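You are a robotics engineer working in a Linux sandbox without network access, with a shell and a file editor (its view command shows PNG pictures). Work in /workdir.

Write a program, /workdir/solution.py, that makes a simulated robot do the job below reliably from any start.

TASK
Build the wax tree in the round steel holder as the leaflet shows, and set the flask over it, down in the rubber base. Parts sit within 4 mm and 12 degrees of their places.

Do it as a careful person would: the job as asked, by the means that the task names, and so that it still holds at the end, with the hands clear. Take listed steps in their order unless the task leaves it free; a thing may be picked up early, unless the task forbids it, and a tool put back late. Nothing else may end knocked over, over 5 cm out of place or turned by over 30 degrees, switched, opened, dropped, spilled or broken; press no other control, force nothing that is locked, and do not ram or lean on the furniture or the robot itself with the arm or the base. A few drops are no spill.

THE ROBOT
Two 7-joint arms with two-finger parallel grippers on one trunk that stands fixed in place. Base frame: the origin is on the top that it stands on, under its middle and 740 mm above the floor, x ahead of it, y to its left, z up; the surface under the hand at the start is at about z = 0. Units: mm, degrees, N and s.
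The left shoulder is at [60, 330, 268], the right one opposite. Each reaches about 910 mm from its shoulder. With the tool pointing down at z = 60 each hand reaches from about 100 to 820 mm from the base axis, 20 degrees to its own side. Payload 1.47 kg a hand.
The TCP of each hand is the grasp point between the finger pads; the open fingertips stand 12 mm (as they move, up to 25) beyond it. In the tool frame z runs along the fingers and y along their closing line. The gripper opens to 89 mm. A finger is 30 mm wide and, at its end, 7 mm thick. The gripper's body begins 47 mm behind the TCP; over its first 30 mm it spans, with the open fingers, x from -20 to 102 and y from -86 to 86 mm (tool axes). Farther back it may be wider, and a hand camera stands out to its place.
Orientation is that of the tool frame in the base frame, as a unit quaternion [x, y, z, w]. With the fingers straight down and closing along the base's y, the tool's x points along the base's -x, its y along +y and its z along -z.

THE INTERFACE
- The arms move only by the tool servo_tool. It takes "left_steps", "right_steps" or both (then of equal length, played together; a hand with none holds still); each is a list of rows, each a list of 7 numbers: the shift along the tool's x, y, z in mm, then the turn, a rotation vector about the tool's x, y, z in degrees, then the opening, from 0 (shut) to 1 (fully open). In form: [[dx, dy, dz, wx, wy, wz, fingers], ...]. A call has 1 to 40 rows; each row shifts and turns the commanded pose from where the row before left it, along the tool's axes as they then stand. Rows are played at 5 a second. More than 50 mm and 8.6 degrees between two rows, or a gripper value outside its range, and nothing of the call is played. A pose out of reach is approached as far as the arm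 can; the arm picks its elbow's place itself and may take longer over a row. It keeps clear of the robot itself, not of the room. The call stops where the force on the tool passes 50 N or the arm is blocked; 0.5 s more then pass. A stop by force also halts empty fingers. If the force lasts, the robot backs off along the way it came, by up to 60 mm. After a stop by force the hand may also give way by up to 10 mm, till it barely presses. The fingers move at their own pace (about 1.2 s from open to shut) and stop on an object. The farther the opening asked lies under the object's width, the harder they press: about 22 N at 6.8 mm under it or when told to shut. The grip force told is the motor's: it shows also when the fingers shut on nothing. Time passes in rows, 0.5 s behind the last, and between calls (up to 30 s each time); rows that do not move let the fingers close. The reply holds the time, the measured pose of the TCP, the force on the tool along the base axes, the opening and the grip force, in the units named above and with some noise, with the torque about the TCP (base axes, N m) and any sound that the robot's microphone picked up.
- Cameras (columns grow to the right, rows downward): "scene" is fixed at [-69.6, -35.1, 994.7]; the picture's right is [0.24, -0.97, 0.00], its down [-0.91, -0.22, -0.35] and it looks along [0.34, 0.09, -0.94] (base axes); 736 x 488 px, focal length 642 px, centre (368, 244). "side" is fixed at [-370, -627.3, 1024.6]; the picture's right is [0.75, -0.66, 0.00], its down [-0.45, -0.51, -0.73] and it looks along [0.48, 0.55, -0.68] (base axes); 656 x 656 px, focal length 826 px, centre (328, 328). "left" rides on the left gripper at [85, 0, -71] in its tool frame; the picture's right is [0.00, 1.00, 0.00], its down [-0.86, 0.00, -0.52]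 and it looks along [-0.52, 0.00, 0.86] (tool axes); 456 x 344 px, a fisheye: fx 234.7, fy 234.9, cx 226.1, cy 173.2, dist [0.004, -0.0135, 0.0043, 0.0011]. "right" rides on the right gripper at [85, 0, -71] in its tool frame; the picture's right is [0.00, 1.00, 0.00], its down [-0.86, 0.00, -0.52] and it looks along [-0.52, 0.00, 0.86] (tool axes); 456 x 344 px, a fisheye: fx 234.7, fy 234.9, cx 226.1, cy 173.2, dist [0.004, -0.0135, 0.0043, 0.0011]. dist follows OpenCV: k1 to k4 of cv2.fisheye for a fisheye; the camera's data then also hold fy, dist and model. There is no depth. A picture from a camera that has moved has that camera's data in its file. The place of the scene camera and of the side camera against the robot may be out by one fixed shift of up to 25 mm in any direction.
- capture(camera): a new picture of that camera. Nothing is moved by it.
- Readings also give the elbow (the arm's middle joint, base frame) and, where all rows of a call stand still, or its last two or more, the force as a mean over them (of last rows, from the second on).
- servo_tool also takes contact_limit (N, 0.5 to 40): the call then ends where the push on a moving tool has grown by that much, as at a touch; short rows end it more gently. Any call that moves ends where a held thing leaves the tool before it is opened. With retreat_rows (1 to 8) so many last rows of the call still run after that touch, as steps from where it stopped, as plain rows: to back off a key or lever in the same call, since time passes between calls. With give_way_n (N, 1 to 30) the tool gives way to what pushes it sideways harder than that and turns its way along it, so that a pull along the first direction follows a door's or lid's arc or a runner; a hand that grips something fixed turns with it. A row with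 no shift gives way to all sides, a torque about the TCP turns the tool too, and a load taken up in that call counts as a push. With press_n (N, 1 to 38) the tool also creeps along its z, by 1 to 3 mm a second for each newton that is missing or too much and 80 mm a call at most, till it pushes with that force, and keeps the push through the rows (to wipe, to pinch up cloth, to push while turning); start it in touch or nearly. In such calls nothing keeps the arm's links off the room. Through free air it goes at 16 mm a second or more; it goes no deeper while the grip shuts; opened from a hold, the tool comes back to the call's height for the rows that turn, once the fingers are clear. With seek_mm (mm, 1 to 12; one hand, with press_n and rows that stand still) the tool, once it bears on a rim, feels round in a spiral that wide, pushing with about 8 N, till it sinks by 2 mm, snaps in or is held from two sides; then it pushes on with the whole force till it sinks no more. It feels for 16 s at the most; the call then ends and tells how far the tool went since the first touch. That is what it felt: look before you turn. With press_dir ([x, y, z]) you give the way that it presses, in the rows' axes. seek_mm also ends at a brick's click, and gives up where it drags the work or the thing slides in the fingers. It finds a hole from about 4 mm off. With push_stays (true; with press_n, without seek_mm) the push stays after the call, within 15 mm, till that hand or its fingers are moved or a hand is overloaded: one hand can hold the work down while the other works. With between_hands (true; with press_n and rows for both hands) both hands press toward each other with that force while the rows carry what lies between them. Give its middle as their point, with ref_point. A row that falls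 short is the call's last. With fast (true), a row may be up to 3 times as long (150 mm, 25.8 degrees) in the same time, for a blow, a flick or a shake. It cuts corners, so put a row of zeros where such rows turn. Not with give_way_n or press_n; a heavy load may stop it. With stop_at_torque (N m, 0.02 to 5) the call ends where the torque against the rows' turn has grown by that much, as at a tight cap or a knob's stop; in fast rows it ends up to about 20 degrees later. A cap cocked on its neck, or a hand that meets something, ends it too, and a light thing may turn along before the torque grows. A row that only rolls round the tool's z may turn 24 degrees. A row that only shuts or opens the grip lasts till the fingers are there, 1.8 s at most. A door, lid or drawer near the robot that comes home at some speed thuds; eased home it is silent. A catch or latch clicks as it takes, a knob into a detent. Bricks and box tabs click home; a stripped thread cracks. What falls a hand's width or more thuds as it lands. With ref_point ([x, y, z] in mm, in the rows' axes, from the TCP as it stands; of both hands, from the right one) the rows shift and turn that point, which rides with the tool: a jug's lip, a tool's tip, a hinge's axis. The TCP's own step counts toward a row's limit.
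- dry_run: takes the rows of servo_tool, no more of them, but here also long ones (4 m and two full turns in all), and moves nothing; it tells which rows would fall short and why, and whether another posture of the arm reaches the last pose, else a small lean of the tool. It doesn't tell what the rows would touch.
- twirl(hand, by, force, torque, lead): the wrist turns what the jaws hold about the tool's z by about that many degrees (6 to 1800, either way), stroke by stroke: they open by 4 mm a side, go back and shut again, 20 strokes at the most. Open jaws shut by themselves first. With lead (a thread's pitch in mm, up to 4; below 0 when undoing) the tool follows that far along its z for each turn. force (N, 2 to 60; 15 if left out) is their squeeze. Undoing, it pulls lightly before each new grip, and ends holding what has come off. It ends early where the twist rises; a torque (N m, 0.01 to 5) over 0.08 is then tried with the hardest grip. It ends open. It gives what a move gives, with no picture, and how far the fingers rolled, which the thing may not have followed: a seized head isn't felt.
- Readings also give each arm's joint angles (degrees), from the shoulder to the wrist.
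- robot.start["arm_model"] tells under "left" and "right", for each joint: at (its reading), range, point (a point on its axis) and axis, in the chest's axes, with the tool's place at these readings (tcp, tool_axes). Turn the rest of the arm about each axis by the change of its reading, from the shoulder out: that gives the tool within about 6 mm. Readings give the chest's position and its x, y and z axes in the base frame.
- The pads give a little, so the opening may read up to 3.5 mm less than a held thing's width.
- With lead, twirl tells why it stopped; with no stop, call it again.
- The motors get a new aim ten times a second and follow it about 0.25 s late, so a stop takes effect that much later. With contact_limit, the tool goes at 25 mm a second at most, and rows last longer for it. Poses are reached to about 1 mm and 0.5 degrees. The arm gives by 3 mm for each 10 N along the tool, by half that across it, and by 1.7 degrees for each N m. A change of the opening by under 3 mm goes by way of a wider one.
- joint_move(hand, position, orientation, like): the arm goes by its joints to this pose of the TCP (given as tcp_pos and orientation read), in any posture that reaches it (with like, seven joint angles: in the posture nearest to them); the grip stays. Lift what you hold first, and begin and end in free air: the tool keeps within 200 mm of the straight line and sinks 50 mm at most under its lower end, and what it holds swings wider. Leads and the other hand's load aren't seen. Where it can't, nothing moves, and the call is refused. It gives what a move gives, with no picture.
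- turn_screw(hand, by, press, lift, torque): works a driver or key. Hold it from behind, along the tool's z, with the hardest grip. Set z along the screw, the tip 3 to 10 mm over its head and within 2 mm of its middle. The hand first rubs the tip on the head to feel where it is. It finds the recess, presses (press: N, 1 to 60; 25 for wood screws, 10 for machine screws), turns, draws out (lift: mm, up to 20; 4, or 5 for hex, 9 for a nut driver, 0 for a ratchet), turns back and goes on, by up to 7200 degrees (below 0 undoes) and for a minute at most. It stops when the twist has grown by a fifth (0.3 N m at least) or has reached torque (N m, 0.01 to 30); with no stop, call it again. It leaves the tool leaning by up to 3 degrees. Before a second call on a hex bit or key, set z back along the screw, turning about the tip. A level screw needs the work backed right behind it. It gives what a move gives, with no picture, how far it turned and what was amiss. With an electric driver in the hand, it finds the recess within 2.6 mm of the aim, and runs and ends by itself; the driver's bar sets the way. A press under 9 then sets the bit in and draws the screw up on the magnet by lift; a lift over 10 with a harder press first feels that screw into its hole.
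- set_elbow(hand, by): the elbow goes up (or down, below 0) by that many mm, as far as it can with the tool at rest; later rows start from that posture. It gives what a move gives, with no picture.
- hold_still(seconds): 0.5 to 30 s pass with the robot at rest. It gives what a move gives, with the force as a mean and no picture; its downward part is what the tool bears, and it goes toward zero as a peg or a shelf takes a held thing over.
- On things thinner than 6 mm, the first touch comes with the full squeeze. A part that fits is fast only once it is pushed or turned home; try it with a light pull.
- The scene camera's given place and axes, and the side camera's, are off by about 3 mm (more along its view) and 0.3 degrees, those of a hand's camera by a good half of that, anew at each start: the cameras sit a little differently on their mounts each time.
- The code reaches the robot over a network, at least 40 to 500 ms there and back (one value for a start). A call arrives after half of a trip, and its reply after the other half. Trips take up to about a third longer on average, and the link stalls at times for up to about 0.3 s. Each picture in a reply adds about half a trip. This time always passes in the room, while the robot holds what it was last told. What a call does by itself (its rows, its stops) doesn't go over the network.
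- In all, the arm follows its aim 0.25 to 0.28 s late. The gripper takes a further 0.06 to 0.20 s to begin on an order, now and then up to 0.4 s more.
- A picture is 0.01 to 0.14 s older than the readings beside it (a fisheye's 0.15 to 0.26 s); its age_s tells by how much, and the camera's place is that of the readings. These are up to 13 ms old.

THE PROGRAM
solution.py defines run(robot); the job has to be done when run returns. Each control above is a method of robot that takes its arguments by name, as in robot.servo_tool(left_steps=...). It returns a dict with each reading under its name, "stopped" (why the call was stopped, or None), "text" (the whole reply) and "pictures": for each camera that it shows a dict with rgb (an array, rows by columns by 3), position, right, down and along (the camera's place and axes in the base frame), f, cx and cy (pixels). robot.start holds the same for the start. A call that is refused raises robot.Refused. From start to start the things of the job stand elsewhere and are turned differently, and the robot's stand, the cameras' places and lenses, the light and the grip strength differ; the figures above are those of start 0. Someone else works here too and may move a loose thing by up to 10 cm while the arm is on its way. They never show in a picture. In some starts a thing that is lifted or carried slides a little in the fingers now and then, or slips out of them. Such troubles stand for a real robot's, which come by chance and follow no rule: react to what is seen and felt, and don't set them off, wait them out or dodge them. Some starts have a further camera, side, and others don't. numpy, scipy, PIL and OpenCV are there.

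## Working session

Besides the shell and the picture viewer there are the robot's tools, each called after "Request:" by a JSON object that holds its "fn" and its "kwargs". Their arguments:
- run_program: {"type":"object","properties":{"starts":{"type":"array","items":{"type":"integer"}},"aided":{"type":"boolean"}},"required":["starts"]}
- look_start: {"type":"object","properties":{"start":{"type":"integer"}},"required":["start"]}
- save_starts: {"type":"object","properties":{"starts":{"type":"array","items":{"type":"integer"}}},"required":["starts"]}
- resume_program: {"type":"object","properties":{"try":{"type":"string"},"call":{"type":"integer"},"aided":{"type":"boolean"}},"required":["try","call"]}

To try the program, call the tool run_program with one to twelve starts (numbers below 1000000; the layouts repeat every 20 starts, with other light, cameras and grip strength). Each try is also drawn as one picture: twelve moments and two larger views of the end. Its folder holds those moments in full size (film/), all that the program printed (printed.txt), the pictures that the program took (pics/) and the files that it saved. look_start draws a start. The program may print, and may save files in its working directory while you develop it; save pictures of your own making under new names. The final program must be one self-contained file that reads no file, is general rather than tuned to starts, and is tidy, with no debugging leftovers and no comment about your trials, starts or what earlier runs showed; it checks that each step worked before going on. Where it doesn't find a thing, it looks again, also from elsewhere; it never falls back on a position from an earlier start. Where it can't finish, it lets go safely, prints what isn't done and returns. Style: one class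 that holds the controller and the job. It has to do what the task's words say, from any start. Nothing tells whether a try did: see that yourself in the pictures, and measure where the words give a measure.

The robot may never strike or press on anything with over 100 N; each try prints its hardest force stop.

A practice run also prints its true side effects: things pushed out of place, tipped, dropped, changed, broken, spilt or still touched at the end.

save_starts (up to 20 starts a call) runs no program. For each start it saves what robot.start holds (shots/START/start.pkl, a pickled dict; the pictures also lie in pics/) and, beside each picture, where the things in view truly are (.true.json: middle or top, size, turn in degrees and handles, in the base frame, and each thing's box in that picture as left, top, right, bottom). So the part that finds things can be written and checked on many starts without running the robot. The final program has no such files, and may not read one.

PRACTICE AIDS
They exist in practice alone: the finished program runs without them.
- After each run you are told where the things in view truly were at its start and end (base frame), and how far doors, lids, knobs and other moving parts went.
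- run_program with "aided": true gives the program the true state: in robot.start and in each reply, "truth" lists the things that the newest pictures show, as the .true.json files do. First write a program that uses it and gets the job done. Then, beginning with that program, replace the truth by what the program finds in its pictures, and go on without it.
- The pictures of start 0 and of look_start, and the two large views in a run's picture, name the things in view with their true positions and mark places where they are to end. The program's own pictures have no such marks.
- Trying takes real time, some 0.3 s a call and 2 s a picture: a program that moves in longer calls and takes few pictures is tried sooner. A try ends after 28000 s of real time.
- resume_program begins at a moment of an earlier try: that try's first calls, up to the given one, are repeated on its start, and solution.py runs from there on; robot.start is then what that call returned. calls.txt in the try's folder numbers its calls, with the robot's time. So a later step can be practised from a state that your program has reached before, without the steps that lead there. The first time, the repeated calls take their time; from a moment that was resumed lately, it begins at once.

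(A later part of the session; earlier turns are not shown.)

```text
truly, at the end (base frame, mm): rubber sprue base middle [411.0, -266.0, 10.0], turned -86.0 degrees; short wax trunk middle [152.0, 272.0, 14.0], turned 86.0 degrees; wax runner middle [171.0, -199.0, 9.0], turned 148.0 degrees; green signet pattern middle [510.0, 253.0, 4.0], turned -135.0 degrees; green signet pattern middle [413.0, 233.0, 4.0], turned 17.0 degrees; green signet pattern middle [452.0, 105.0, 4.0], turned 2.0 degrees; green signet pattern middle [273.0, -227.0, 4.0], turned 159.0 degrees; green signet pattern middle [444.0, -164.0, 4.0], turned -174.0 degrees; long wax trunk middle [240.0, -166.0, 23.0], turned -91.0 degrees; wax runner middle [205.0, -339.0, 9.0], turned -1.0 degrees; blue band pattern middle [172.0, 206.0, 25.0], turned 32.0 degrees; blue band pattern middle [194.0, 172.0, 25.0], turned 32.0 degrees; blue band pattern middle [215.0, 138.0, 25.0], turned 32.0 degrees; blue band pattern middle [236.0, 104.0, 25.0], turned 32.0 degrees; blue band pattern middle [258.0, 71.0, 25.0], turned 32.0 degrees; purple heart pattern middle [168.0, -66.0, 18.0], turned 1.0 degrees
  53]  
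PIC 3 survey right
   #4 12s joint r [376.2 -69.5 178.7] F [-0.2  0.7  0.1] w 88.7 [ 11 -18  32 145  -1  39  43]  
PIC 5 survey right
   #6 14s joint r [ 385.  -227.6  179. ] F [-0.2  0.5  0. ] w 88.7 [  1 -31  22 156   0  44  52]  
PIC 7 survey right
   #8 18s joint r [ 204.9 -270.   199.2] F [ 0.8  0.3 -0.7] w 88.7 [ 22 -74   0 169   0  85  22]  
PIC 9 survey right
   #10 21s joint r [ 139.4 -129.7  206.5] F [-0.4  0.1  0. ] w 88.7 [ 58 -53   5 160   8  75  59]  
PIC 11 survey right
holder [336. -66.   0.] 0.89970505
   #12 25s joint r [ 336.2 -122.    93.7] F [0.8 0.1 0.7] w 88.7 [ 80 -24 -55 162  -3  23 -61]  
PIC 13 calib right
   #14 28s joint r [336.3 -53.5 118.8] F [-1.  -0.3 -0.3] w 88.7 [ 55   9  -2 124 -16  68 -29]  
PIC 15 calib right
   #16 32s joint r [296.9 -65.7 102.9] F [ 0.3 -0.8 -0.5] w 88.7 [ 50 -10  -2 150   0  40  48]  
PIC 17 calib right
   #18 36s joint r [336.7 -10.1  93.7] F [-0.1 -0.6 -0.4] w 88.7 [ 53  14   2 121 -14  62 153]  
PIC 19 calib right
   #20 39s joint r [336.4 -77.5 118.5] F [-0.2 -0.4  0.1] w 88.7 [ 74 -19 -40 159  20  23 107]  
PIC 21 calib right
PIC 22 again right
   #23 44s joint r [ 479.7 -217.5  489.2] F [-0.1  0.6 -0.1] w 88.7 [ 17  -5  -2  80   0 100   0]  
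   #24 46s joint l [139.4 109.8 206.3] F [-0.9 -0.4  0. ] w 88.9 [ 13 -65  40 155  38  89  28]  
PIC 25 survey left
   #26 49s joint l [208.6 300.2 206.3] F [-0.9 -0.3  1.3] w 88.9 [  0 -69   8 165   7  88   1]  
PIC 27 survey left
   #28 52s joint l [285.1 354.  185.5] F [-0.3  0.8  0.8] w 88.9 [ -8 -62   7 170   1  64  36]  
PIC 29 survey left
   #30 54s joint l [377.3 308.9 178.9] F [ 0.4 -0.5 -0.3] w 88.9 [ -1 -39   7 163   1  41  15]  
PIC 31 survey left
   #32 57s joint l [376.3 120.9 179.5] F [-0.4  0.2 -0.8] w 88.9 [ 14 -24  24 151   1  39  36]  
PIC 33 survey left
   #34 61s joint l [335.6 -10.4  93.3] F [ 0.   0.  -0.4] w 88.9 [-42  15  86 148  -3  18 -45]  
PIC 35 calib left
   #36 65s joint l [336.3 -77.5 118.5] F [0.  0.3 0.6] w 88.9 [ 53  28  10  96 -16  79 -21]  
PIC 37 calib left
   #38 69s joint l [296.3 -65.9 102.6] F [-0.8 -0.4 -0.2] w 88.9 [ 56   9   4 129  -1  42  60]  
PIC 39 calib left
   #40 73s joint l [ 335.5 -121.1   93.1] F [-0.8 -0.7 -0.8] w 88.9 [ 68  34  -7  92  -6  73 154]  
PIC 41 calib left
   #42 76s joint l [335.6 -54.  117.9] F [0.1 0.  0.4] w 88.9 [ 48   2   4 141  43  22 105]  
PIC 43 calib left
   #44 80s joint l [479.9 217.  488.8] F [ 0.1 -0.1  0.3] w 88.9 [ 16  -5  -1  80   0 100   0]  
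PIC 45 scene scene

start 3: the program ran to its end; ended at 61 s after 45 calls; force stops 0; side effects: none; picture: runs/008_start3/film.png
truly, at the start (base frame, mm): rubber sprue base middle [397.0, -285.0, 10.0], turned -28.0 degrees; short wax trunk middle [126.0, 141.0, 14.0], turned -7.0 degrees; wax runner middle [235.0, -338.0, 9.0], turned -148.0 degrees; green signet pattern middle [139.0, 256.0, 4.0], turned -23.0 degrees; green signet pattern middle [375.0, 281.0, 4.0], turned 124.0 degrees; green signet pattern middle [200.0, 173.0, 4.0], turned -26.0 degrees; green signet pattern middle [241.0, -246.0, 4.0], turned 140.0 degrees; green signet pattern middle [179.0, -52.0, 4.0], turned 11.0 degrees; long wax trunk middle [216.0, 40.0, 23.0], turned 145.0 degrees; wax runner middle [461.0, -147.0, 9.0], turned 99.0 degrees; blue band pattern middle [302.0, 215.0, 25.0], turned 3.0 degrees; blue band pattern middle [304.0, 175.0, 25.0], turned 3.0 degrees; blue band pattern middle [305.0, 135.0, 25.0], turned 3.0 degrees; blue band pattern middle [307.0, 95.0, 25.0], turned 3.0 degrees; blue band pattern middle [309.0, 55.0, 25.0], turned 3.0 degrees; purple heart pattern middle [442.0, -30.0, 18.0], turned -155.0 degrees
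truly, at the end (base frame, mm): rubber sprue base middle [397.0, -285.0, 10.0], turned -28.0 degrees; short wax trunk middle [126.0, 141.0, 14.0], turned -7.0 degrees; wax runner middle [235.0, -338.0, 9.0], turned -148.0 degrees; green signet pattern middle [139.0, 256.0, 4.0], turned -23.0 degrees; green signet pattern middle [375.0, 281.0, 4.0], turned 124.0 degrees; green signet pattern middle [200.0, 173.0, 4.0], turned -26.0 degrees; green signet pattern middle [241.0, -246.0, 4.0], turned 140.0 degrees; green signet pattern middle [179.0, -52.0, 4.0], turned 11.0 degrees; long wax trunk middle [216.0, 40.0, 23.0], turned 145.0 degrees; wax runner middle [461.0, -147.0, 9.0], turned 99.0 degrees; blue band pattern middle [302.0, 215.0, 25.0], turned 3.0 degrees; blue band pattern middle [304.0, 175.0, 25.0], turned 3.0 degrees; blue band pattern middle [305.0, 135.0, 25.0], turned 3.0 degrees; blue band pattern middle [307.0, 95.0, 25.0], turned 3.0 degrees; blue band pattern middle [309.0, 55.0, 25.0], turned 3.0 degrees; purple heart pattern middle [442.0, -30.0, 18.0], turned -155.0 degrees
 59  53]  
PIC 3 survey right
   #4 11s joint r [375.8 -69.8 179.5] F [ 0.1 -0.1  0.2] w 88.7 [ 11 -18  32 145  -1  39  44]  
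PIC 5 survey right
   #6 12s joint r [ 384.6 -229.5  179.3] F [ 0.5 -0.2  0.5] w 88.7 [  1 -31  22 156   0  44  52]  
PIC 7 survey right
   #8 14s joint r [ 204.5 -270.2  199.2] F [ 0.1 -0.7  0.1] w 88.7 [ 22 -74   0 169   0  85  22]  
PIC 9 survey right
   #10 16s joint r [ 138.9 -129.4  206.9] F [-0.1  0.2  0.2] w 88.7 [ 58 -53   5 160   8  75  59]  
PIC 11 survey right
holder [338. -74.   0.] 0.89306784
   #12 20s joint r [ 338.2 -129.7   94.1] F [0.8 0.7 0.1] w 88.7 [ 76 -24 -53 162  -1  24 -64]  
PIC 13 calib right
   #14 22s joint r [338.1 -61.8 118.4] F [-0.3  0.4  0.1] w 88.7 [ 64   8 -12 126 -15  67 -30]  
PIC 15 calib right
   #16 24s joint r [298.8 -74.2 103.3] F [ 0.4 -0.3 -0.1] w 88.7 [ 46 -11   0 151   0  40  47]  
PIC 17 calib right
   #18 28s joint r [338.2 -18.3  94.9] F [ 0.4 -0.4  0.2] w 88.7 [ 56  13  -3 123 -13  61 152]  
PIC 19 calib right
   #20 30s joint r [337.8 -86.5 117.9] F [ 0.3  0.2 -0.3] w 88.7 [ 75 -21 -43 159  18  24 107]  
PIC 21 calib right
PIC 22 again right
   #23 34s joint r [ 480.2 -217.6  488.3] F [-0.4  0.3  0.1] w 88.7 [ 15  -5   0  80   0 100   0]  
   #24 36s joint l [139.  109.9 206.2] F [0.6 0.5 0. ] w 89.0 [ 13 -65  40 155  38  89  28]  
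PIC 25 survey left
   #26 38s joint l [209.4 299.9 206.4] F [-0.7 -0.2 -0.6] w 89.0 [ -3 -69   9 165   9  88   0]  
PIC 27 survey left
   #28 40s joint l [285.5 354.1 185.4] F [0.1 0.3 0.2] w 89.0 [ -8 -62   8 170   1  64  36]  
PIC 29 survey left
   #30 42s joint l [377.4 308.8 179.9] F [0.6 0.  1.1] w 89.0 [ -2 -39   9 163   2  42  14]  
PIC 31 survey left
   #32 44s joint l [375.9 120.  179.2] F [ 0.7 -0.4 -0.1] w 89.0 [ 14 -24  24 151   1  39  36]  
PIC 33 survey left
   #34 47s joint l [338.6 -18.4  94.5] F [-0.1  0.3 -0.7] w 89.0 [-37  15  82 146  -2  18 -44]  
PIC 35 calib left
   #36 50s joint l [338.1 -85.6 118.4] F [-0.6 -0.6  0.5] w 89.0 [ 57  30   6  94 -14  79 -22]  
PIC 37 calib left
   #38 52s joint l [298.  -74.  102.7] F [-0.7 -0.9  0.2] w 89.0 [ 58  10   2 127  -1  43  60]  
PIC 39 calib left
   #40 55s joint l [ 337.9 -129.4   94.3] F [-1.1 -0.2 -0.3] w 89.0 [ 72  36 -12  89  -3  74 152]  
PIC 41 calib left
   #42 58s joint l [337.6 -62.1 118.1] F [-0.3  0.4  0.4] w 89.0 [ 44   3   9 140  41  22 106]  
PIC 43 calib left
   #44 61s joint l [480.2 218.3 489. ] F [ 0.6  0.2 -0.9] w 89.0 [ 24  -5  -8  80  -1 100   0]  
PIC 45 scene scene

start 4: the program ran to its end; ended at 58 s after 45 calls; force stops 0; side effects: none; picture: runs/008_start4/film.png
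truly, at the start (base frame, mm): rubber sprue base middle [320.0, -282.0, 10.0], turned 118.0 degrees; short wax trunk middle [365.0, 64.0, 14.0], turned -97.0 degrees; wax runner middle [334.0, -104.0, 9.0], turned -72.0 degrees; green signet pattern middle [214.0, 244.0, 4.0], turned 80.0 degrees; green signet pattern middle [222.0, 339.0, 4.0], turned 65.0 degrees; green signet pattern middle [332.0, 213.0, 4.0], turned 81.0 degrees; green signet pattern middle [89.0, -104.0, 4.0], turned 40.0 degrees; green signet pattern middle [204.0, -117.0, 12.0], turned 112.0 degrees; long wax trunk middle [401.0, -149.0, 23.0], turned 104.0 degrees; wax runner middle [180.0, -255.0, 9.0], turned -50.0 degrees; blue band pattern middle [181.0, 134.0, 25.0], turned -18.0 degrees; blue band pattern middle [168.0, 96.0, 25.0], turned -18.0 degrees; blue band pattern middle [156.0, 58.0, 25.0], turned -18.0 degrees; blue band pattern middle [143.0, 20.0, 25.0], turned -18.0 degrees; blue band pattern middle [130.0, -18.0, 25.0], turned -18.0 degrees; purple heart pattern middle [362.0, 19.0, 18.0], turned -155.0 degrees
truly, at the end (base frame, mm): rubber sprue base middle [320.0, -282.0, 10.0], turned 118.0 degrees; short wax trunk middle [365.0, 64.0, 14.0], turned -97.0 degrees; wax runner middle [334.0, -104.0, 9.0], turned -72.0 degrees; green signet pattern middle [214.0, 244.0, 4.0], turned 80.0 degrees; green signet pattern middle [222.0, 339.0, 4.0], turned 65.0 degrees; green signet pattern middle [332.0, 213.0, 4.0], turned 81.0 degrees; green signet pattern middle [89.0, -104.0, 4.0], turned 40.0 degrees; green signet pattern middle [204.0, -117.0, 12.0], turned 112.0 degrees; long wax trunk middle [401.0, -149.0, 23.0], turned 104.0 degrees; wax runner middle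 [180.0, -255.0, 9.0], turned -50.0 degrees; blue band pattern middle [181.0, 134.0, 25.0], turned -18.0 degrees; blue band pattern middle [168.0, 96.0, 25.0], turned -18.0 degrees; blue band pattern middle [156.0, 58.0, 25.0], turned -18.0 degrees; blue band pattern middle [143.0, 20.0, 25.0], turned -18.0 degrees; blue band pattern middle [130.0, -18.0, 25.0], turned -18.0 degrees; purple heart pattern middle [362.0, 19.0, 18.0], turned -155.0 degrees
  1  58  53]  
PIC 3 survey right
   #4 10s joint r [376.3 -69.8 179.5] F [-0.1 -0.1  0.1] w 89.0 [ 11 -18  32 145  -1  40  43]  
PIC 5 survey right
   #6 12s joint r [ 384.6 -228.1  179. ] F [-0.3  0.3  0.5] w 89.0 [  1 -32  22 156   0  44  52]  
PIC 7 survey right
   #8 14s joint r [ 205.1 -270.4  198.8] F [ 1.   0.3 -0.8] w 89.0 [ 22 -74   0 169   0  85  22]  
PIC 9 survey right
   #10 15s joint r [ 139.  -129.1  206.9] F [1.  1.  0.3] w 89.0 [ 58 -53   5 160   8  75  59]  
PIC 11 survey right
holder [238. -70.   0.] 0.8768075
   #12 18s joint r [ 238.1 -125.8   93.8] F [-0.2  0.5  0.2] w 89.0 [ 72 -45 -49 177 -32  29 -33]  
PIC 13 calib right
   #14 20s joint r [238.  -58.4 118.1] F [-0.4 -0.3  0.1] w 89.0 [ 71   0  -7 136 -12  68 -19]  
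PIC 15 calib right
   #16 23s joint r [198.7 -70.  103.5] F [-0.5 -1.  -0.1] w 89.0 [ 59 -23   3 162   2  41  61]  
PIC 17 calib right
   #18 26s joint r [238.3 -14.6  93.8] F [-0.4 -0.2 -0.9] w 89.0 [ 68   6  -3 133  -9  60 161]  
PIC 19 calib right
   #20 27s joint r [237.4 -81.7 118. ] F [ 0.2 -0.2 -0.1] w 89.0 [ 68 -38 -28 175   4  22 130]  
PIC 21 calib right
PIC 22 again right
   #23 32s joint r [ 480.  -217.5  488.9] F [0.4 1.1 0.2] w 89.0 [ 17  -5  -2  80   0 100   0]  
   #24 34s joint l [139.4 110.1 206.8] F [ 0.2 -0.8  0.6] w 88.7 [ 13 -65  40 155  38  89  28]  
PIC 25 survey left
   #26 36s joint l [209.  300.4 206.5] F [ 1.3  0.7 -0.5] w 88.7 [ -1 -69   8 165   7  88   1]  
PIC 27 survey left
   #28 38s joint l [285.3 354.4 186. ] F [0.1 0.  0.9] w 88.7 [ -8 -62   8 170   1  64  36]  
PIC 29 survey left
   #30 39s joint l [377.3 308.8 179.7] F [ 0.2  0.8 -0.1] w 88.7 [  0 -39   7 163   0  42  15]  
PIC 31 survey left
   #32 41s joint l [376.4 120.4 179.1] F [ 0.1 -0.4 -0.2] w 88.7 [ 14 -24  24 151   1  39  36]  
PIC 33 survey left
   #34 45s joint l [237.8 -14.1  93.9] F [1.5 0.1 0.2] w 88.7 [ 61  -9   2 158  36  16 -60]  
PIC 35 calib left
   #36 47s joint l [238.3 -81.4 118.4] F [ 0.1 -0.2 -0.2] w 88.7 [ 67  22   4 106 -10  76 -15]  
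PIC 37 calib left
   #38 50s joint l [199.  -70.  103.7] F [ 0.1 -0.5 -0.3] w 88.7 [ 71   2   0 137   0  41  71]  
PIC 39 calib left
   #40 52s joint l [ 238.  -126.    94.5] F [-0.3  0.2 -0.1] w 88.7 [ 86  28 -16 102   1  70 159]  
PIC 41 calib left
   #42 54s joint l [238.  -57.6 118.5] F [0.5 0.4 0.3] w 88.7 [ 69  -7  -3 153  41  14 118]  
PIC 43 calib left
   #44 58s joint l [480.  217.5 489.2] F [-1.1  0.   0. ] w 88.7 [ 23  -5  -7  80   0 100   1]  
PIC 45 scene scene

start 5: the program ran to its end; ended at 65 s after 45 calls; force stops 0; side effects: none; picture: runs/008_start5/film.png
truly, at the start (base frame, mm): rubber sprue base middle [313.0, -269.0, 10.0], turned 144.0 degrees; short wax trunk middle [6.0, 199.0, 14.0], turned 180.0 degrees; wax runner middle [87.0, -91.0, 9.0], turned -90.0 degrees; green signet pattern middle [328.0, 239.0, 4.0], turned -34.0 degrees; green signet pattern middle [73.0, 14.0, 4.0], turned 174.0 degrees; green signet pattern middle [394.0, -100.0, 4.0], turned -108.0 degrees; green signet pattern middle [236.0, -41.0, 8.0], turned -31.0 degrees; green signet pattern middle [304.0, -59.0, 11.0], turned 89.0 degrees; long wax trunk middle [87.0, -184.0, 23.0], turned -125.0 degrees; wax runner middle [171.0, -192.0, 9.0], turned 41.0 degrees; blue band pattern middle [218.0, 227.0, 25.0], turned -2.0 degrees; blue band pattern middle [217.0, 187.0, 25.0], turned -2.0 degrees; blue band pattern middle [216.0, 147.0, 25.0], turned -2.0 degrees; blue band pattern middle [215.0, 107.0, 25.0], turned -2.0 degrees; blue band pattern middle [214.0, 67.0, 25.0], turned -2.0 degrees; purple heart pattern middle [356.0, -150.0, 18.0], turned 131.0 degrees
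truly, at the end (base frame, mm): rubber sprue base middle [313.0, -269.0, 10.0], turned 144.0 degrees; short wax trunk middle [6.0, 199.0, 14.0], turned 180.0 degrees; wax runner middle [87.0, -91.0, 9.0], turned -90.0 degrees; green signet pattern middle [328.0, 239.0, 4.0], turned -34.0 degrees; green signet pattern middle [73.0, 14.0, 4.0], turned 174.0 degrees; green signet pattern middle [394.0, -100.0, 4.0], turned -108.0 degrees; green signet pattern middle [236.0, -41.0, 8.0], turned -31.0 degrees; green signet pattern middle [304.0, -59.0, 11.0], turned 89.0 degrees; long wax trunk middle [87.0, -184.0, 23.0], turned -125.0 degrees; wax runner middle [171.0, -192.0, 9.0], turned 41.0 degrees; blue band pattern middle [218.0, 227.0, 25.0], turned -2.0 degrees; blue band pattern middle [217.0, 187.0, 25.0], turned -2.0 degrees; blue band pattern middle [216.0, 147.0, 25.0], turned -2.0 degrees; blue band pattern middle [215.0, 107.0, 25.0], turned -2.0 degrees; blue band pattern middle [214.0, 67.0, 25.0], turned -2.0 degrees; purple heart pattern middle [356.0, -150.0, 18.0], turned 131.0 degrees
 58  52]  
PIC 3 survey right
   #4 10s joint r [376.4 -69.8 179. ] F [0.3 0.2 0.1] w 89.0 [ 11 -18  32 145  -1  39  44]  
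PIC 5 survey right
   #6 12s joint r [ 384.3 -228.3  179.1] F [-0.4  0.2 -0.2] w 89.0 [  1 -31  22 156   0  44  52]  
PIC 7 survey right
   #8 14s joint r [ 205.3 -270.1  199. ] F [0.  0.7 0.5] w 89.0 [ 22 -74   0 169   0  85  22]  
PIC 9 survey right
   #10 17s joint r [ 138.9 -130.1  206.4] F [-1.  -0.3  0.1] w 89.0 [ 58 -53   5 160   8  75  59]  
PIC 11 survey right
holder [240. -68.   0.] 0.88844746
   #12 20s joint r [ 240.3 -123.4   94. ] F [-0.5  0.1  0.1] w 89.0 [ 44 -35  -2 177  30  28 -73]  
PIC 13 calib right
   #14 23s joint r [239.7 -55.5 118.2] F [0.7 0.9 0.1] w 89.0 [ 15   0  49 135 -12  68 -20]  
PIC 15 calib right
   #16 26s joint r [200.2 -67.9 103.1] F [ 0.3 -0.4 -0.8] w 89.0 [ 61 -22   1 161   1  40  61]  
PIC 17 calib right
   #18 29s joint r [240.5 -12.   94.4] F [-0.4 -0.1 -0.2] w 89.0 [ 65   6   0 132 -10  60 162]  
PIC 19 calib right
   #20 31s joint r [239.5 -80.2 117.6] F [ 0.4 -0.4  1.2] w 89.0 [ 69 -37 -28 175   4  21 129]  
PIC 21 calib right
PIC 22 again right
   #23 36s joint r [ 480.  -218.   488.9] F [-1.   0.2  0.6] w 89.0 [ 18  -5  -3  80   0 100   0]  
   #24 39s joint l [139.4 110.3 206.1] F [ 0.8 -0.7  0.6] w 89.0 [ 13 -65  40 155  38  89  29]  
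PIC 25 survey left
   #26 40s joint l [209.1 300.3 206.7] F [ 0.7 -0.4  0.8] w 89.0 [ -1 -69   8 165   7  88   1]  
PIC 27 survey left
   #28 42s joint l [285.  354.1 185.4] F [-0.2  0.8 -0.6] w 89.0 [ -8 -62   8 170   1  64  36]  
PIC 29 survey left
   #30 44s joint l [377.1 308.9 179.2] F [-0.2 -0.1  0.1] w 89.0 [  0 -39   7 163   0  41  15]  
PIC 31 survey left
   #32 46s joint l [375.9 119.8 179.1] F [ 0.  -0.7 -0.2] w 89.0 [ 14 -24  24 151   1  39  36]  
PIC 33 survey left
   #34 49s joint l [239.8 -12.2  93.5] F [ 0.1 -0.4  0.1] w 89.0 [ 63  -9   0 158  35  16 -59]  
PIC 35 calib left
   #36 52s joint l [240.4 -80.  118.3] F [ 0.  -0.8  0.3] w 89.0 [ 74  22  -4 106  -7  76 -17]  
PIC 37 calib left
   #38 55s joint l [200.5 -68.1 103.1] F [-0.3 -0.2  0.1] w 89.0 [ 75   2  -5 137   0  41  70]  
PIC 39 calib left
   #40 58s joint l [ 240.  -123.6   93.9] F [-1.1  0.1  0.3] w 89.0 [ 85  28 -16 102   0  70 160]  
PIC 41 calib left
   #42 60s joint l [239.8 -55.8 118.2] F [ 0.  -0.5  0. ] w 89.0 [ 62  -7   4 152  43  15 116]  
PIC 43 calib left
   #44 64s joint l [479.7 217.9 488.8] F [0.  0.7 0.2] w 89.0 [ 20  -5  -4  80   0 100   0]  
PIC 45 scene scene

start 6: the program ran to its end; ended at 61 s after 45 calls; force stops 0; side effects: none; picture: runs/008_start6/film.png
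truly, at the start (base frame, mm): rubber sprue base middle [399.0, -216.0, 10.0], turned -28.0 degrees; short wax trunk middle [425.0, 210.0, 14.0], turned 179.0 degrees; wax runner middle [198.0, -272.0, 9.0], turned -162.0 degrees; green signet pattern middle [177.0, 21.0, 4.0], turned -26.0 degrees; green signet pattern middle [288.0, 37.0, 13.0], turned 148.0 degrees; green signet pattern middle [96.0, 12.0, 4.0], turned 53.0 degrees; green signet pattern middle [268.0, -202.0, 4.0], turned -160.0 degrees; green signet pattern middle [78.0, -90.0, 4.0], turned -118.0 degrees; long wax trunk middle [278.0, -24.0, 27.0], turned 75.0 degrees; wax runner middle [408.0, -35.0, 9.0], turned 165.0 degrees; blue band pattern middle [255.0, 268.0, 25.0], turned -1.0 degrees; blue band pattern middle [254.0, 228.0, 25.0], turned -1.0 degrees; blue band pattern middle [254.0, 188.0, 25.0], turned -1.0 degrees; blue band pattern middle [253.0, 148.0, 25.0], turned -1.0 degrees; blue band pattern middle [253.0, 108.0, 25.0], turned -1.0 degrees; purple heart pattern middle [379.0, 37.0, 18.0], turned 32.0 degrees
truly, at the end (base frame, mm): rubber sprue base middle [399.0, -216.0, 10.0], turned -28.0 degrees; short wax trunk middle [425.0, 210.0, 14.0], turned 179.0 degrees; wax runner middle [198.0, -272.0, 9.0], turned -162.0 degrees; green signet pattern middle [177.0, 21.0, 4.0], turned -26.0 degrees; green signet pattern middle [288.0, 37.0, 13.0], turned 148.0 degrees; green signet pattern middle [96.0, 12.0, 4.0], turned 53.0 degrees; green signet pattern middle [268.0, -202.0, 4.0], turned -160.0 degrees; green signet pattern middle [78.0, -90.0, 4.0], turned -118.0 degrees; long wax trunk middle [278.0, -24.0, 27.0], turned 75.0 degrees; wax runner middle [408.0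, -35.0, 9.0], turned 165.0 degrees; blue band pattern middle [255.0, 268.0, 25.0], turned -1.0 degrees; blue band pattern middle [254.0, 228.0, 25.0], turned -1.0 degrees; blue band pattern middle [254.0, 188.0, 25.0], turned -1.0 degrees; blue band pattern middle [253.0, 148.0, 25.0], turned -1.0 degrees; blue band pattern middle [253.0, 108.0, 25.0], turned -1.0 degrees; purple heart pattern middle [379.0, 37.0, 18.0], turned 32.0 degrees
  58  53]  
PIC 3 survey right
   #4 10s joint r [375.9 -69.6 179.5] F [-0.4  0.   0.6] w 88.7 [ 11 -18  32 145  -2  39  44]  
PIC 5 survey right
   #6 12s joint r [ 384.4 -228.4  179.1] F [ 0.1  0.8 -0.2] w 88.7 [  1 -31  22 156   0  44  52]  
PIC 7 survey right
   #8 14s joint r [ 205.2 -270.   198.5] F [-0.1 -0.4 -0.5] w 88.7 [ 22 -74   0 169   0  85  22]  
PIC 9 survey right
   #10 16s joint r [ 139.  -130.1  206.4] F [0.1 0.4 0.5] w 88.7 [ 58 -53   5 161   8  75  59]  
PIC 11 survey right
holder [288. -20.   0.] 0.8949082
   #12 19s joint r [287.9 -75.6  94. ] F [-0.1  0.   0.1] w 88.7 [ 81 -22 -43 166   1  19 -52]  
PIC 13 calib right
   #14 21s joint r [288.2  -8.  118.4] F [-0.5 -0.2  0. ] w 88.7 [ 62  11   0 121 -12  70 -23]  
PIC 15 calib right
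   #16 24s joint r [248.  -20.1 103. ] F [ 1.  -0.7 -0.4] w 88.7 [ 59  -8   0 149   0  40  59]  
PIC 17 calib right
   #18 27s joint r [287.9  35.7  94.1] F [ 0.3 -0.4 -1.2] w 88.7 [ 66  16  -4 118  -9  64 158]  
PIC 19 calib right
   #20 29s joint r [287.8 -31.7 118.2] F [0.3 0.5 0.1] w 88.7 [ 91 -23 -47 162   4  16 129]  
PIC 21 calib right
PIC 22 again right
   #23 34s joint r [ 480.3 -217.8  488.7] F [-0.2 -0.5  1.1] w 88.7 [ 19  -5  -4  80   0 100   0]  
   #24 36s joint l [139.  110.3 206.5] F [-0.5  0.2 -1.2] w 88.7 [ 29 -56  30 157  28  80  40]  
PIC 25 survey left
   #26 38s joint l [209.2 300.3 206.6] F [ 0.6 -0.1  1.1] w 88.7 [  8 -68   1 165   2  88   9]  
PIC 27 survey left
   #28 40s joint l [285.  354.1 185. ] F [ 0.   0.8 -0.3] w 88.7 [ -8 -62   7 170   1  64  36]  
PIC 29 survey left
   #30 41s joint l [377.6 309.  179. ] F [-0.6 -0.2  0.1] w 88.7 [  0 -39   7 163   0  41  16]  
PIC 31 survey left
   #32 44s joint l [376.1 120.6 179.4] F [-0.1  0.2 -0.8] w 88.7 [ 13 -24  24 151   1  39  36]  
PIC 33 survey left
   #34 46s joint l [288.   36.2  94.3] F [ 0.1  0.6 -0.9] w 88.7 [ 96 -18 -51 161   2  16 -48]  
PIC 35 calib left
   #36 49s joint l [288.5 -31.8 118.4] F [-0.2  0.3  1.3] w 88.7 [ 64  17   0 113 -11  73 -21]  
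PIC 37 calib left
   #38 52s joint l [248.5 -19.6 102.7] F [-0.3  0.9 -1.6] w 88.7 [ 64  -2  -3 142   0  40  62]  
PIC 39 calib left
   #40 55s joint l [288.7 -75.1  94.3] F [ 0.   0.6 -0.6] w 88.7 [ 75  23 -12 109  -5  67 156]  
PIC 41 calib left
   #42 58s joint l [288.5  -7.9 118.4] F [-0.3  0.8  0.5] w 88.7 [ 55 -10   0 154  45  20 104]  
PIC 43 calib left
   #44 61s joint l [480.2 217.8 489. ] F [ 0.1  0.2 -0.1] w 88.7 [ 15  -5   0  80   0 100   0]  
PIC 45 scene scene

start 7: the program ran to its end; ended at 57 s after 45 calls; force stops 0; side effects: none; picture: runs/008_start7/film.png
truly, at the start (base frame, mm): rubber sprue base middle [446.0, -255.0, 10.0], turned -86.0 degrees; short wax trunk middle [244.0, -247.0, 14.0], turned 122.0 degrees; wax runner middle [143.0, 70.0, 9.0], turned -87.0 degrees; green signet pattern middle [176.0, 201.0, 4.0], turned -38.0 degrees; green signet pattern middle [477.0, 210.0, 4.0], turned -138.0 degrees; green signet pattern middle [494.0, 88.0, 4.0], turned -139.0 degrees; green signet pattern middle [311.0, -6.0, 8.0], turned 95.0 degrees; green signet pattern middle [427.0, 273.0, 4.0], turned -101.0 degrees; long wax trunk middle [492.0, -24.0, 23.0], turned 175.0 degrees; wax runner middle [128.0, -32.0, 9.0], turned -130.0 degrees; blue band pattern middle [309.0, 252.0, 25.0], turned -6.0 degrees; blue band pattern middle [305.0, 212.0, 25.0], turned -6.0 degrees; blue band pattern middle [301.0, 172.0, 25.0], turned -6.0 degrees; blue band pattern middle [297.0, 132.0, 25.0], turned -6.0 degrees; blue band pattern middle [293.0, 92.0, 25.0], turned -6.0 degrees; purple heart pattern middle [352.0, -6.0, 22.0], turned 28.0 degrees
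truly, at the end (base frame, mm): rubber sprue base middle [446.0, -255.0, 10.0], turned -86.0 degrees; short wax trunk middle [244.0, -247.0, 14.0], turned 122.0 degrees; wax runner middle [143.0, 70.0, 9.0], turned -87.0 degrees; green signet pattern middle [176.0, 201.0, 4.0], turned -38.0 degrees; green signet pattern middle [477.0, 210.0, 4.0], turned -138.0 degrees; green signet pattern middle [494.0, 88.0, 4.0], turned -139.0 degrees; green signet pattern middle [311.0, -6.0, 8.0], turned 95.0 degrees; green signet pattern middle [427.0, 273.0, 4.0], turned -101.0 degrees; long wax trunk middle [492.0, -24.0, 23.0], turned 175.0 degrees; wax runner middle [128.0, -32.0, 9.0], turned -130.0 degrees; blue band pattern middle [309.0, 252.0, 25.0], turned -6.0 degrees; blue band pattern middle [305.0, 212.0, 25.0], turned -6.0 degrees; blue band pattern middle [301.0, 172.0, 25.0], turned -6.0 degrees; blue band pattern middle [297.0, 132.0, 25.0], turned -6.0 degrees; blue band pattern middle [293.0, 92.0, 25.0], turned -6.0 degrees; purple heart pattern middle [352.0, -6.0, 22.0], turned 28.0 degrees
 58  52]  
PIC 3 survey right
   #4 10s joint r [376.8 -69.7 179.6] F [-0.8 -0.1 -0.4] w 89.0 [ 11 -18  32 145  -2  39  44]  
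PIC 5 survey right
   #6 11s joint r [ 384.5 -228.3  179.7] F [-0.1  0.4 -0.7] w 89.0 [  1 -31  22 156   0  44  52]  
PIC 7 survey right
   #8 13s joint r [ 204.5 -270.5  199.1] F [ 0.3 -0.1  0.4] w 89.0 [ 22 -74   1 169   0  85  22]  
PIC 9 survey right
   #10 15s joint r [ 139.2 -129.8  206.7] F [-0.6  0.3 -0.5] w 89.0 [ 58 -53   5 161   8  75  58]  
PIC 11 survey right
holder [336. -22.   0.] 0.88925725
   #12 18s joint r [335.9 -78.2  93.8] F [0.4 0.2 0.6] w 89.0 [ 93 -19 -60 158   2  20 -58]  
PIC 13 calib right
   #14 20s joint r [336.7 -10.6 118. ] F [-0.4 -0.8 -0.7] w 89.0 [ 64  15  -8 116 -12  70 -28]  
PIC 15 calib right
   #16 23s joint r [296.  -22.2 103.6] F [-1.3 -0.4 -0.3] w 89.0 [ 52  -4   1 144   0  40  52]  
PIC 17 calib right
   #18 26s joint r [335.8  33.6  94.2] F [-1.2  0.8  0.5] w 89.0 [ 57  20   0 113 -12  65 154]  
PIC 19 calib right
   #20 28s joint r [336.  -33.8 118.5] F [-0.6 -0.5  0.6] w 89.0 [ 42  -9   1 152  44  26  95]  
PIC 21 calib right
PIC 22 again right
   #23 31s joint r [ 479.7 -217.9  488.5] F [-0.3  0.1 -0.2] w 89.0 [ 21  -5  -6  80  -1 100   1]  
   #24 33s joint l [139.5 110.3 206.4] F [ 0.9 -0.3  0.2] w 88.6 [ 26 -57  32 157  30  81  38]  
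PIC 25 survey left
   #26 35s joint l [208.5 300.  206.5] F [-0.2  0.5  0. ] w 88.6 [  9 -68   1 166   2  88   9]  
PIC 27 survey left
   #28 37s joint l [285.1 354.4 185.5] F [ 0.1 -0.3  1. ] w 88.6 [ -9 -62   8 170   2  64  35]  
PIC 29 survey left
   #30 38s joint l [377.  308.7 179. ] F [-1.1 -1.1  0.2] w 88.6 [  1 -39   6 163  -1  41  16]  
PIC 31 survey left
   #32 40s joint l [376.7 121.5 179.6] F [ 1.3  0.7 -0.7] w 88.6 [ 14 -24  23 151   1  39  36]  
PIC 33 survey left
   #34 44s joint l [335.7  33.4  94.3] F [-0.5 -0.9  0.4] w 88.6 [ 40  -5   5 151  39  24 -80]  
PIC 35 calib left
   #36 46s joint l [336.6 -33.7 118.1] F [0.5 0.7 0.1] w 88.6 [ 58  21   0 107 -13  74 -25]  
PIC 37 calib left
   #38 49s joint l [296.5 -21.5 103.3] F [ 0.4 -0.4 -0.5] w 88.6 [ 43   3  13 137  -1  41  57]  
PIC 39 calib left
   #40 51s joint l [336.5 -77.8  94. ] F [-0.3 -0.3  0.4] w 88.6 [ 61  26  -1 103 -10  68 155]  
PIC 41 calib left
   #42 54s joint l [336.6  -9.4 117.9] F [-1.   1.  -0.8] w 88.6 [ 45  -4   3 147  44  24 100]  
PIC 43 calib left
   #44 57s joint l [480.2 217.9 488.9] F [ 0.  -0.1  0.9] w 88.6 [ 17  -5  -2  80   0 100   0]  
PIC 45 scene scene

start 8: the program ran to its end; ended at 60 s after 45 calls; force stops 0; side effects: none; picture: runs/008_start8/film.png
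truly, at the start (base frame, mm): rubber sprue base middle [324.0, -208.0, 10.0], turned 78.0 degrees; short wax trunk middle [195.0, 435.0, 14.0], turned 64.0 degrees; wax runner middle [128.0, 114.0, 9.0], turned 6.0 degrees; green signet pattern middle [103.0, 204.0, 4.0], turned -153.0 degrees; green signet pattern middle [183.0, -124.0, 4.0], turned 145.0 degrees; green signet pattern middle [291.0, 377.0, 4.0], turned -109.0 degrees; green signet pattern middle [448.0, -16.0, 4.0], turned 92.0 degrees; green signet pattern middle [444.0, 299.0, 4.0], turned -96.0 degrees; long wax trunk middle [300.0, -83.0, 23.0], turned -165.0 degrees; wax runner middle [218.0, 48.0, 9.0], turned -13.0 degrees; blue band pattern middle [302.0, 315.0, 25.0], turned 0.0 degrees; blue band pattern middle [302.0, 275.0, 25.0], turned 0.0 degrees; blue band pattern middle [302.0, 235.0, 25.0], turned 0.0 degrees; blue band pattern middle [302.0, 195.0, 25.0], turned 0.0 degrees; blue band pattern middle [302.0, 155.0, 25.0], turned 0.0 degrees; purple heart pattern middle [396.0, -73.0, 18.0], turned -126.0 degrees
truly, at the end (base frame, mm): rubber sprue base middle [324.0, -208.0, 10.0], turned 78.0 degrees; short wax trunk middle [195.0, 435.0, 14.0], turned 64.0 degrees; wax runner middle [128.0, 114.0, 9.0], turned 6.0 degrees; green signet pattern middle [103.0, 204.0, 4.0], turned -153.0 degrees; green signet pattern middle [183.0, -124.0, 4.0], turned 145.0 degrees; green signet pattern middle [291.0, 377.0, 4.0], turned -109.0 degrees; green signet pattern middle [448.0, -16.0, 4.0], turned 92.0 degrees; green signet pattern middle [444.0, 299.0, 4.0], turned -96.0 degrees; long wax trunk middle [300.0, -83.0, 23.0], turned -165.0 degrees; wax runner middle [218.0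, 48.0, 9.0], turned -13.0 degrees; blue band pattern middle [302.0, 315.0, 25.0], turned 0.0 degrees; blue band pattern middle [302.0, 275.0, 25.0], turned 0.0 degrees; blue band pattern middle [302.0, 235.0, 25.0], turned 0.0 degrees; blue band pattern middle [302.0, 195.0, 25.0], turned 0.0 degrees; blue band pattern middle [302.0, 155.0, 25.0], turned 0.0 degrees; purple heart pattern middle [396.0, -73.0, 18.0], turned -126.0 degrees
6   2  58  52]  
PIC 3 survey right
   #4 10s joint r [376.7 -69.7 179.4] F [-0.2  0.6 -0.5] w 88.8 [ 11 -17  32 144  -1  40  43]  
PIC 5 survey right
   #6 12s joint r [ 385.4 -227.6  179.1] F [-0.1  0.1  0.7] w 88.8 [  1 -31  23 156   0  44  52]  
PIC 7 survey right
   #8 15s joint r [ 205.4 -269.9  198.7] F [ 0.1 -0.1 -1. ] w 88.8 [ 22 -74   1 169   0  85  22]  
PIC 9 survey right
   #10 17s joint r [ 139.7 -129.4  207. ] F [-0.3  0.2  0.5] w 88.8 [ 58 -53   5 160   8  75  59]  
PIC 11 survey right
holder [334.  34.   0.] 0.89306784
   #12 21s joint r [334.6 -21.4  93.6] F [-0.9  0.7  0.1] w 88.8 [ 55  -3  -9 150  36  23 -76]  
PIC 13 calib right
   #14 23s joint r [334.9  45.9 117.7] F [0.  1.4 0.2] w 88.8 [ 57  23   3 104 -14  75 -24]  
PIC 15 calib right
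   #16 25s joint r [294.5  33.8 103.4] F [ 0.7 -0.2  0.1] w 88.8 [ 60   4  -3 135   0  41  58]  
PIC 17 calib right
   #18 28s joint r [334.4  89.2  94.7] F [ 0.3  0.  -0.2] w 88.8 [ 62  28  -2 100 -10  70 156]  
PIC 19 calib right
   #20 31s joint r [334.5  21.5 118.6] F [-0.1  0.1  0.3] w 88.8 [ 43  -2   6 146  45  23 100]  
PIC 21 calib right
PIC 22 again right
   #23 34s joint r [ 479.7 -218.   488.9] F [-0.9 -0.2 -0.5] w 88.8 [ 15  -5   0  80   0 100   0]  
   #24 37s joint l [138.5 109.9 206.4] F [ 0.4  0.  -0.3] w 88.7 [ 53 -49  11 158  13  73  56]  
PIC 25 survey left
   #26 39s joint l [208.9 300.5 206.7] F [0.8 0.3 0.3] w 88.7 [ 10 -68   0 166   1  88  10]  
PIC 27 survey left
   #28 40s joint l [285.4 353.8 185.2] F [0.3 0.  0.5] w 88.7 [ -7 -61   7 170   0  64  36]  
PIC 29 survey left
   #30 42s joint l [376.8 308.5 179.2] F [-1.3 -0.6  0. ] w 88.7 [  2 -39   4 164  -2  41  17]  
PIC 31 survey left
   #32 44s joint l [376.2 119.9 179.5] F [ 0.1 -0.3  1.4] w 88.7 [ 16 -23  21 151  -1  39  37]  
PIC 33 survey left
   #34 47s joint l [333.6  90.   94.5] F [ 0.   0.3 -0.5] w 88.7 [ 87 -20 -56 160   2  21 -60]  
PIC 35 calib left
   #36 49s joint l [334.4  22.1 118.4] F [-0.7  0.3 -0.1] w 88.7 [ 56  13  -1 119 -14  70 -27]  
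PIC 37 calib left
   #38 51s joint l [293.9  34.  102.4] F [ 0.2 -0.5 -0.1] w 88.7 [ 46  -6   6 146   1  40  51]  
PIC 39 calib left
   #40 54s joint l [334.  -21.9  94.7] F [0.8 0.9 0.3] w 88.7 [ 60  18  -3 116 -11  63 154]  
PIC 41 calib left
   #42 57s joint l [333.9  46.1 118.3] F [-0.3 -0.5  1.4] w 88.7 [ 39 -11   3 153  45  28  93]  
PIC 43 calib left
   #44 59s joint l [479.6 217.7 488.5] F [ 0.2  0.6 -0.2] w 88.7 [ 23  -5  -7  80  -1 100   0]  
PIC 45 scene scene

start 9: the program ran to its end; ended at 63 s after 45 calls; force stops 0; side effects: none; picture: runs/008_start9/film.png
truly, at the start (base frame, mm): rubber sprue base middle [419.0, -220.0, 10.0], turned 112.0 degrees; short wax trunk middle [284.0, -132.0, 14.0], turned -29.0 degrees; wax runner middle [160.0, 31.0, 9.0], turned 34.0 degrees; green signet pattern middle [321.0, 23.0, 8.0], turned -52.0 degrees; green signet pattern middle [225.0, -120.0, 4.0], turned 151.0 degrees; green signet pattern middle [450.0, 235.0, 4.0], turned 119.0 degrees; green signet pattern middle [451.0, 186.0, 4.0], turned -3.0 degrees; green signet pattern middle [332.0, 340.0, 4.0], turned -107.0 degrees; long wax trunk middle [501.0, 155.0, 23.0], turned -176.0 degrees; wax runner middle [263.0, -197.0, 9.0], turned 107.0 degrees; blue band pattern middle [316.0, 264.0, 25.0], turned 2.0 degrees; blue band pattern middle [317.0, 224.0, 25.0], turned 2.0 degrees; blue band pattern middle [318.0, 184.0, 25.0], turned 2.0 degrees; blue band pattern middle [320.0, 144.0, 25.0], turned 2.0 degrees; blue band pattern middle [321.0, 104.0, 25.0], turned 2.0 degrees; purple heart pattern middle [457.0, -47.0, 18.0], turned 86.0 degrees
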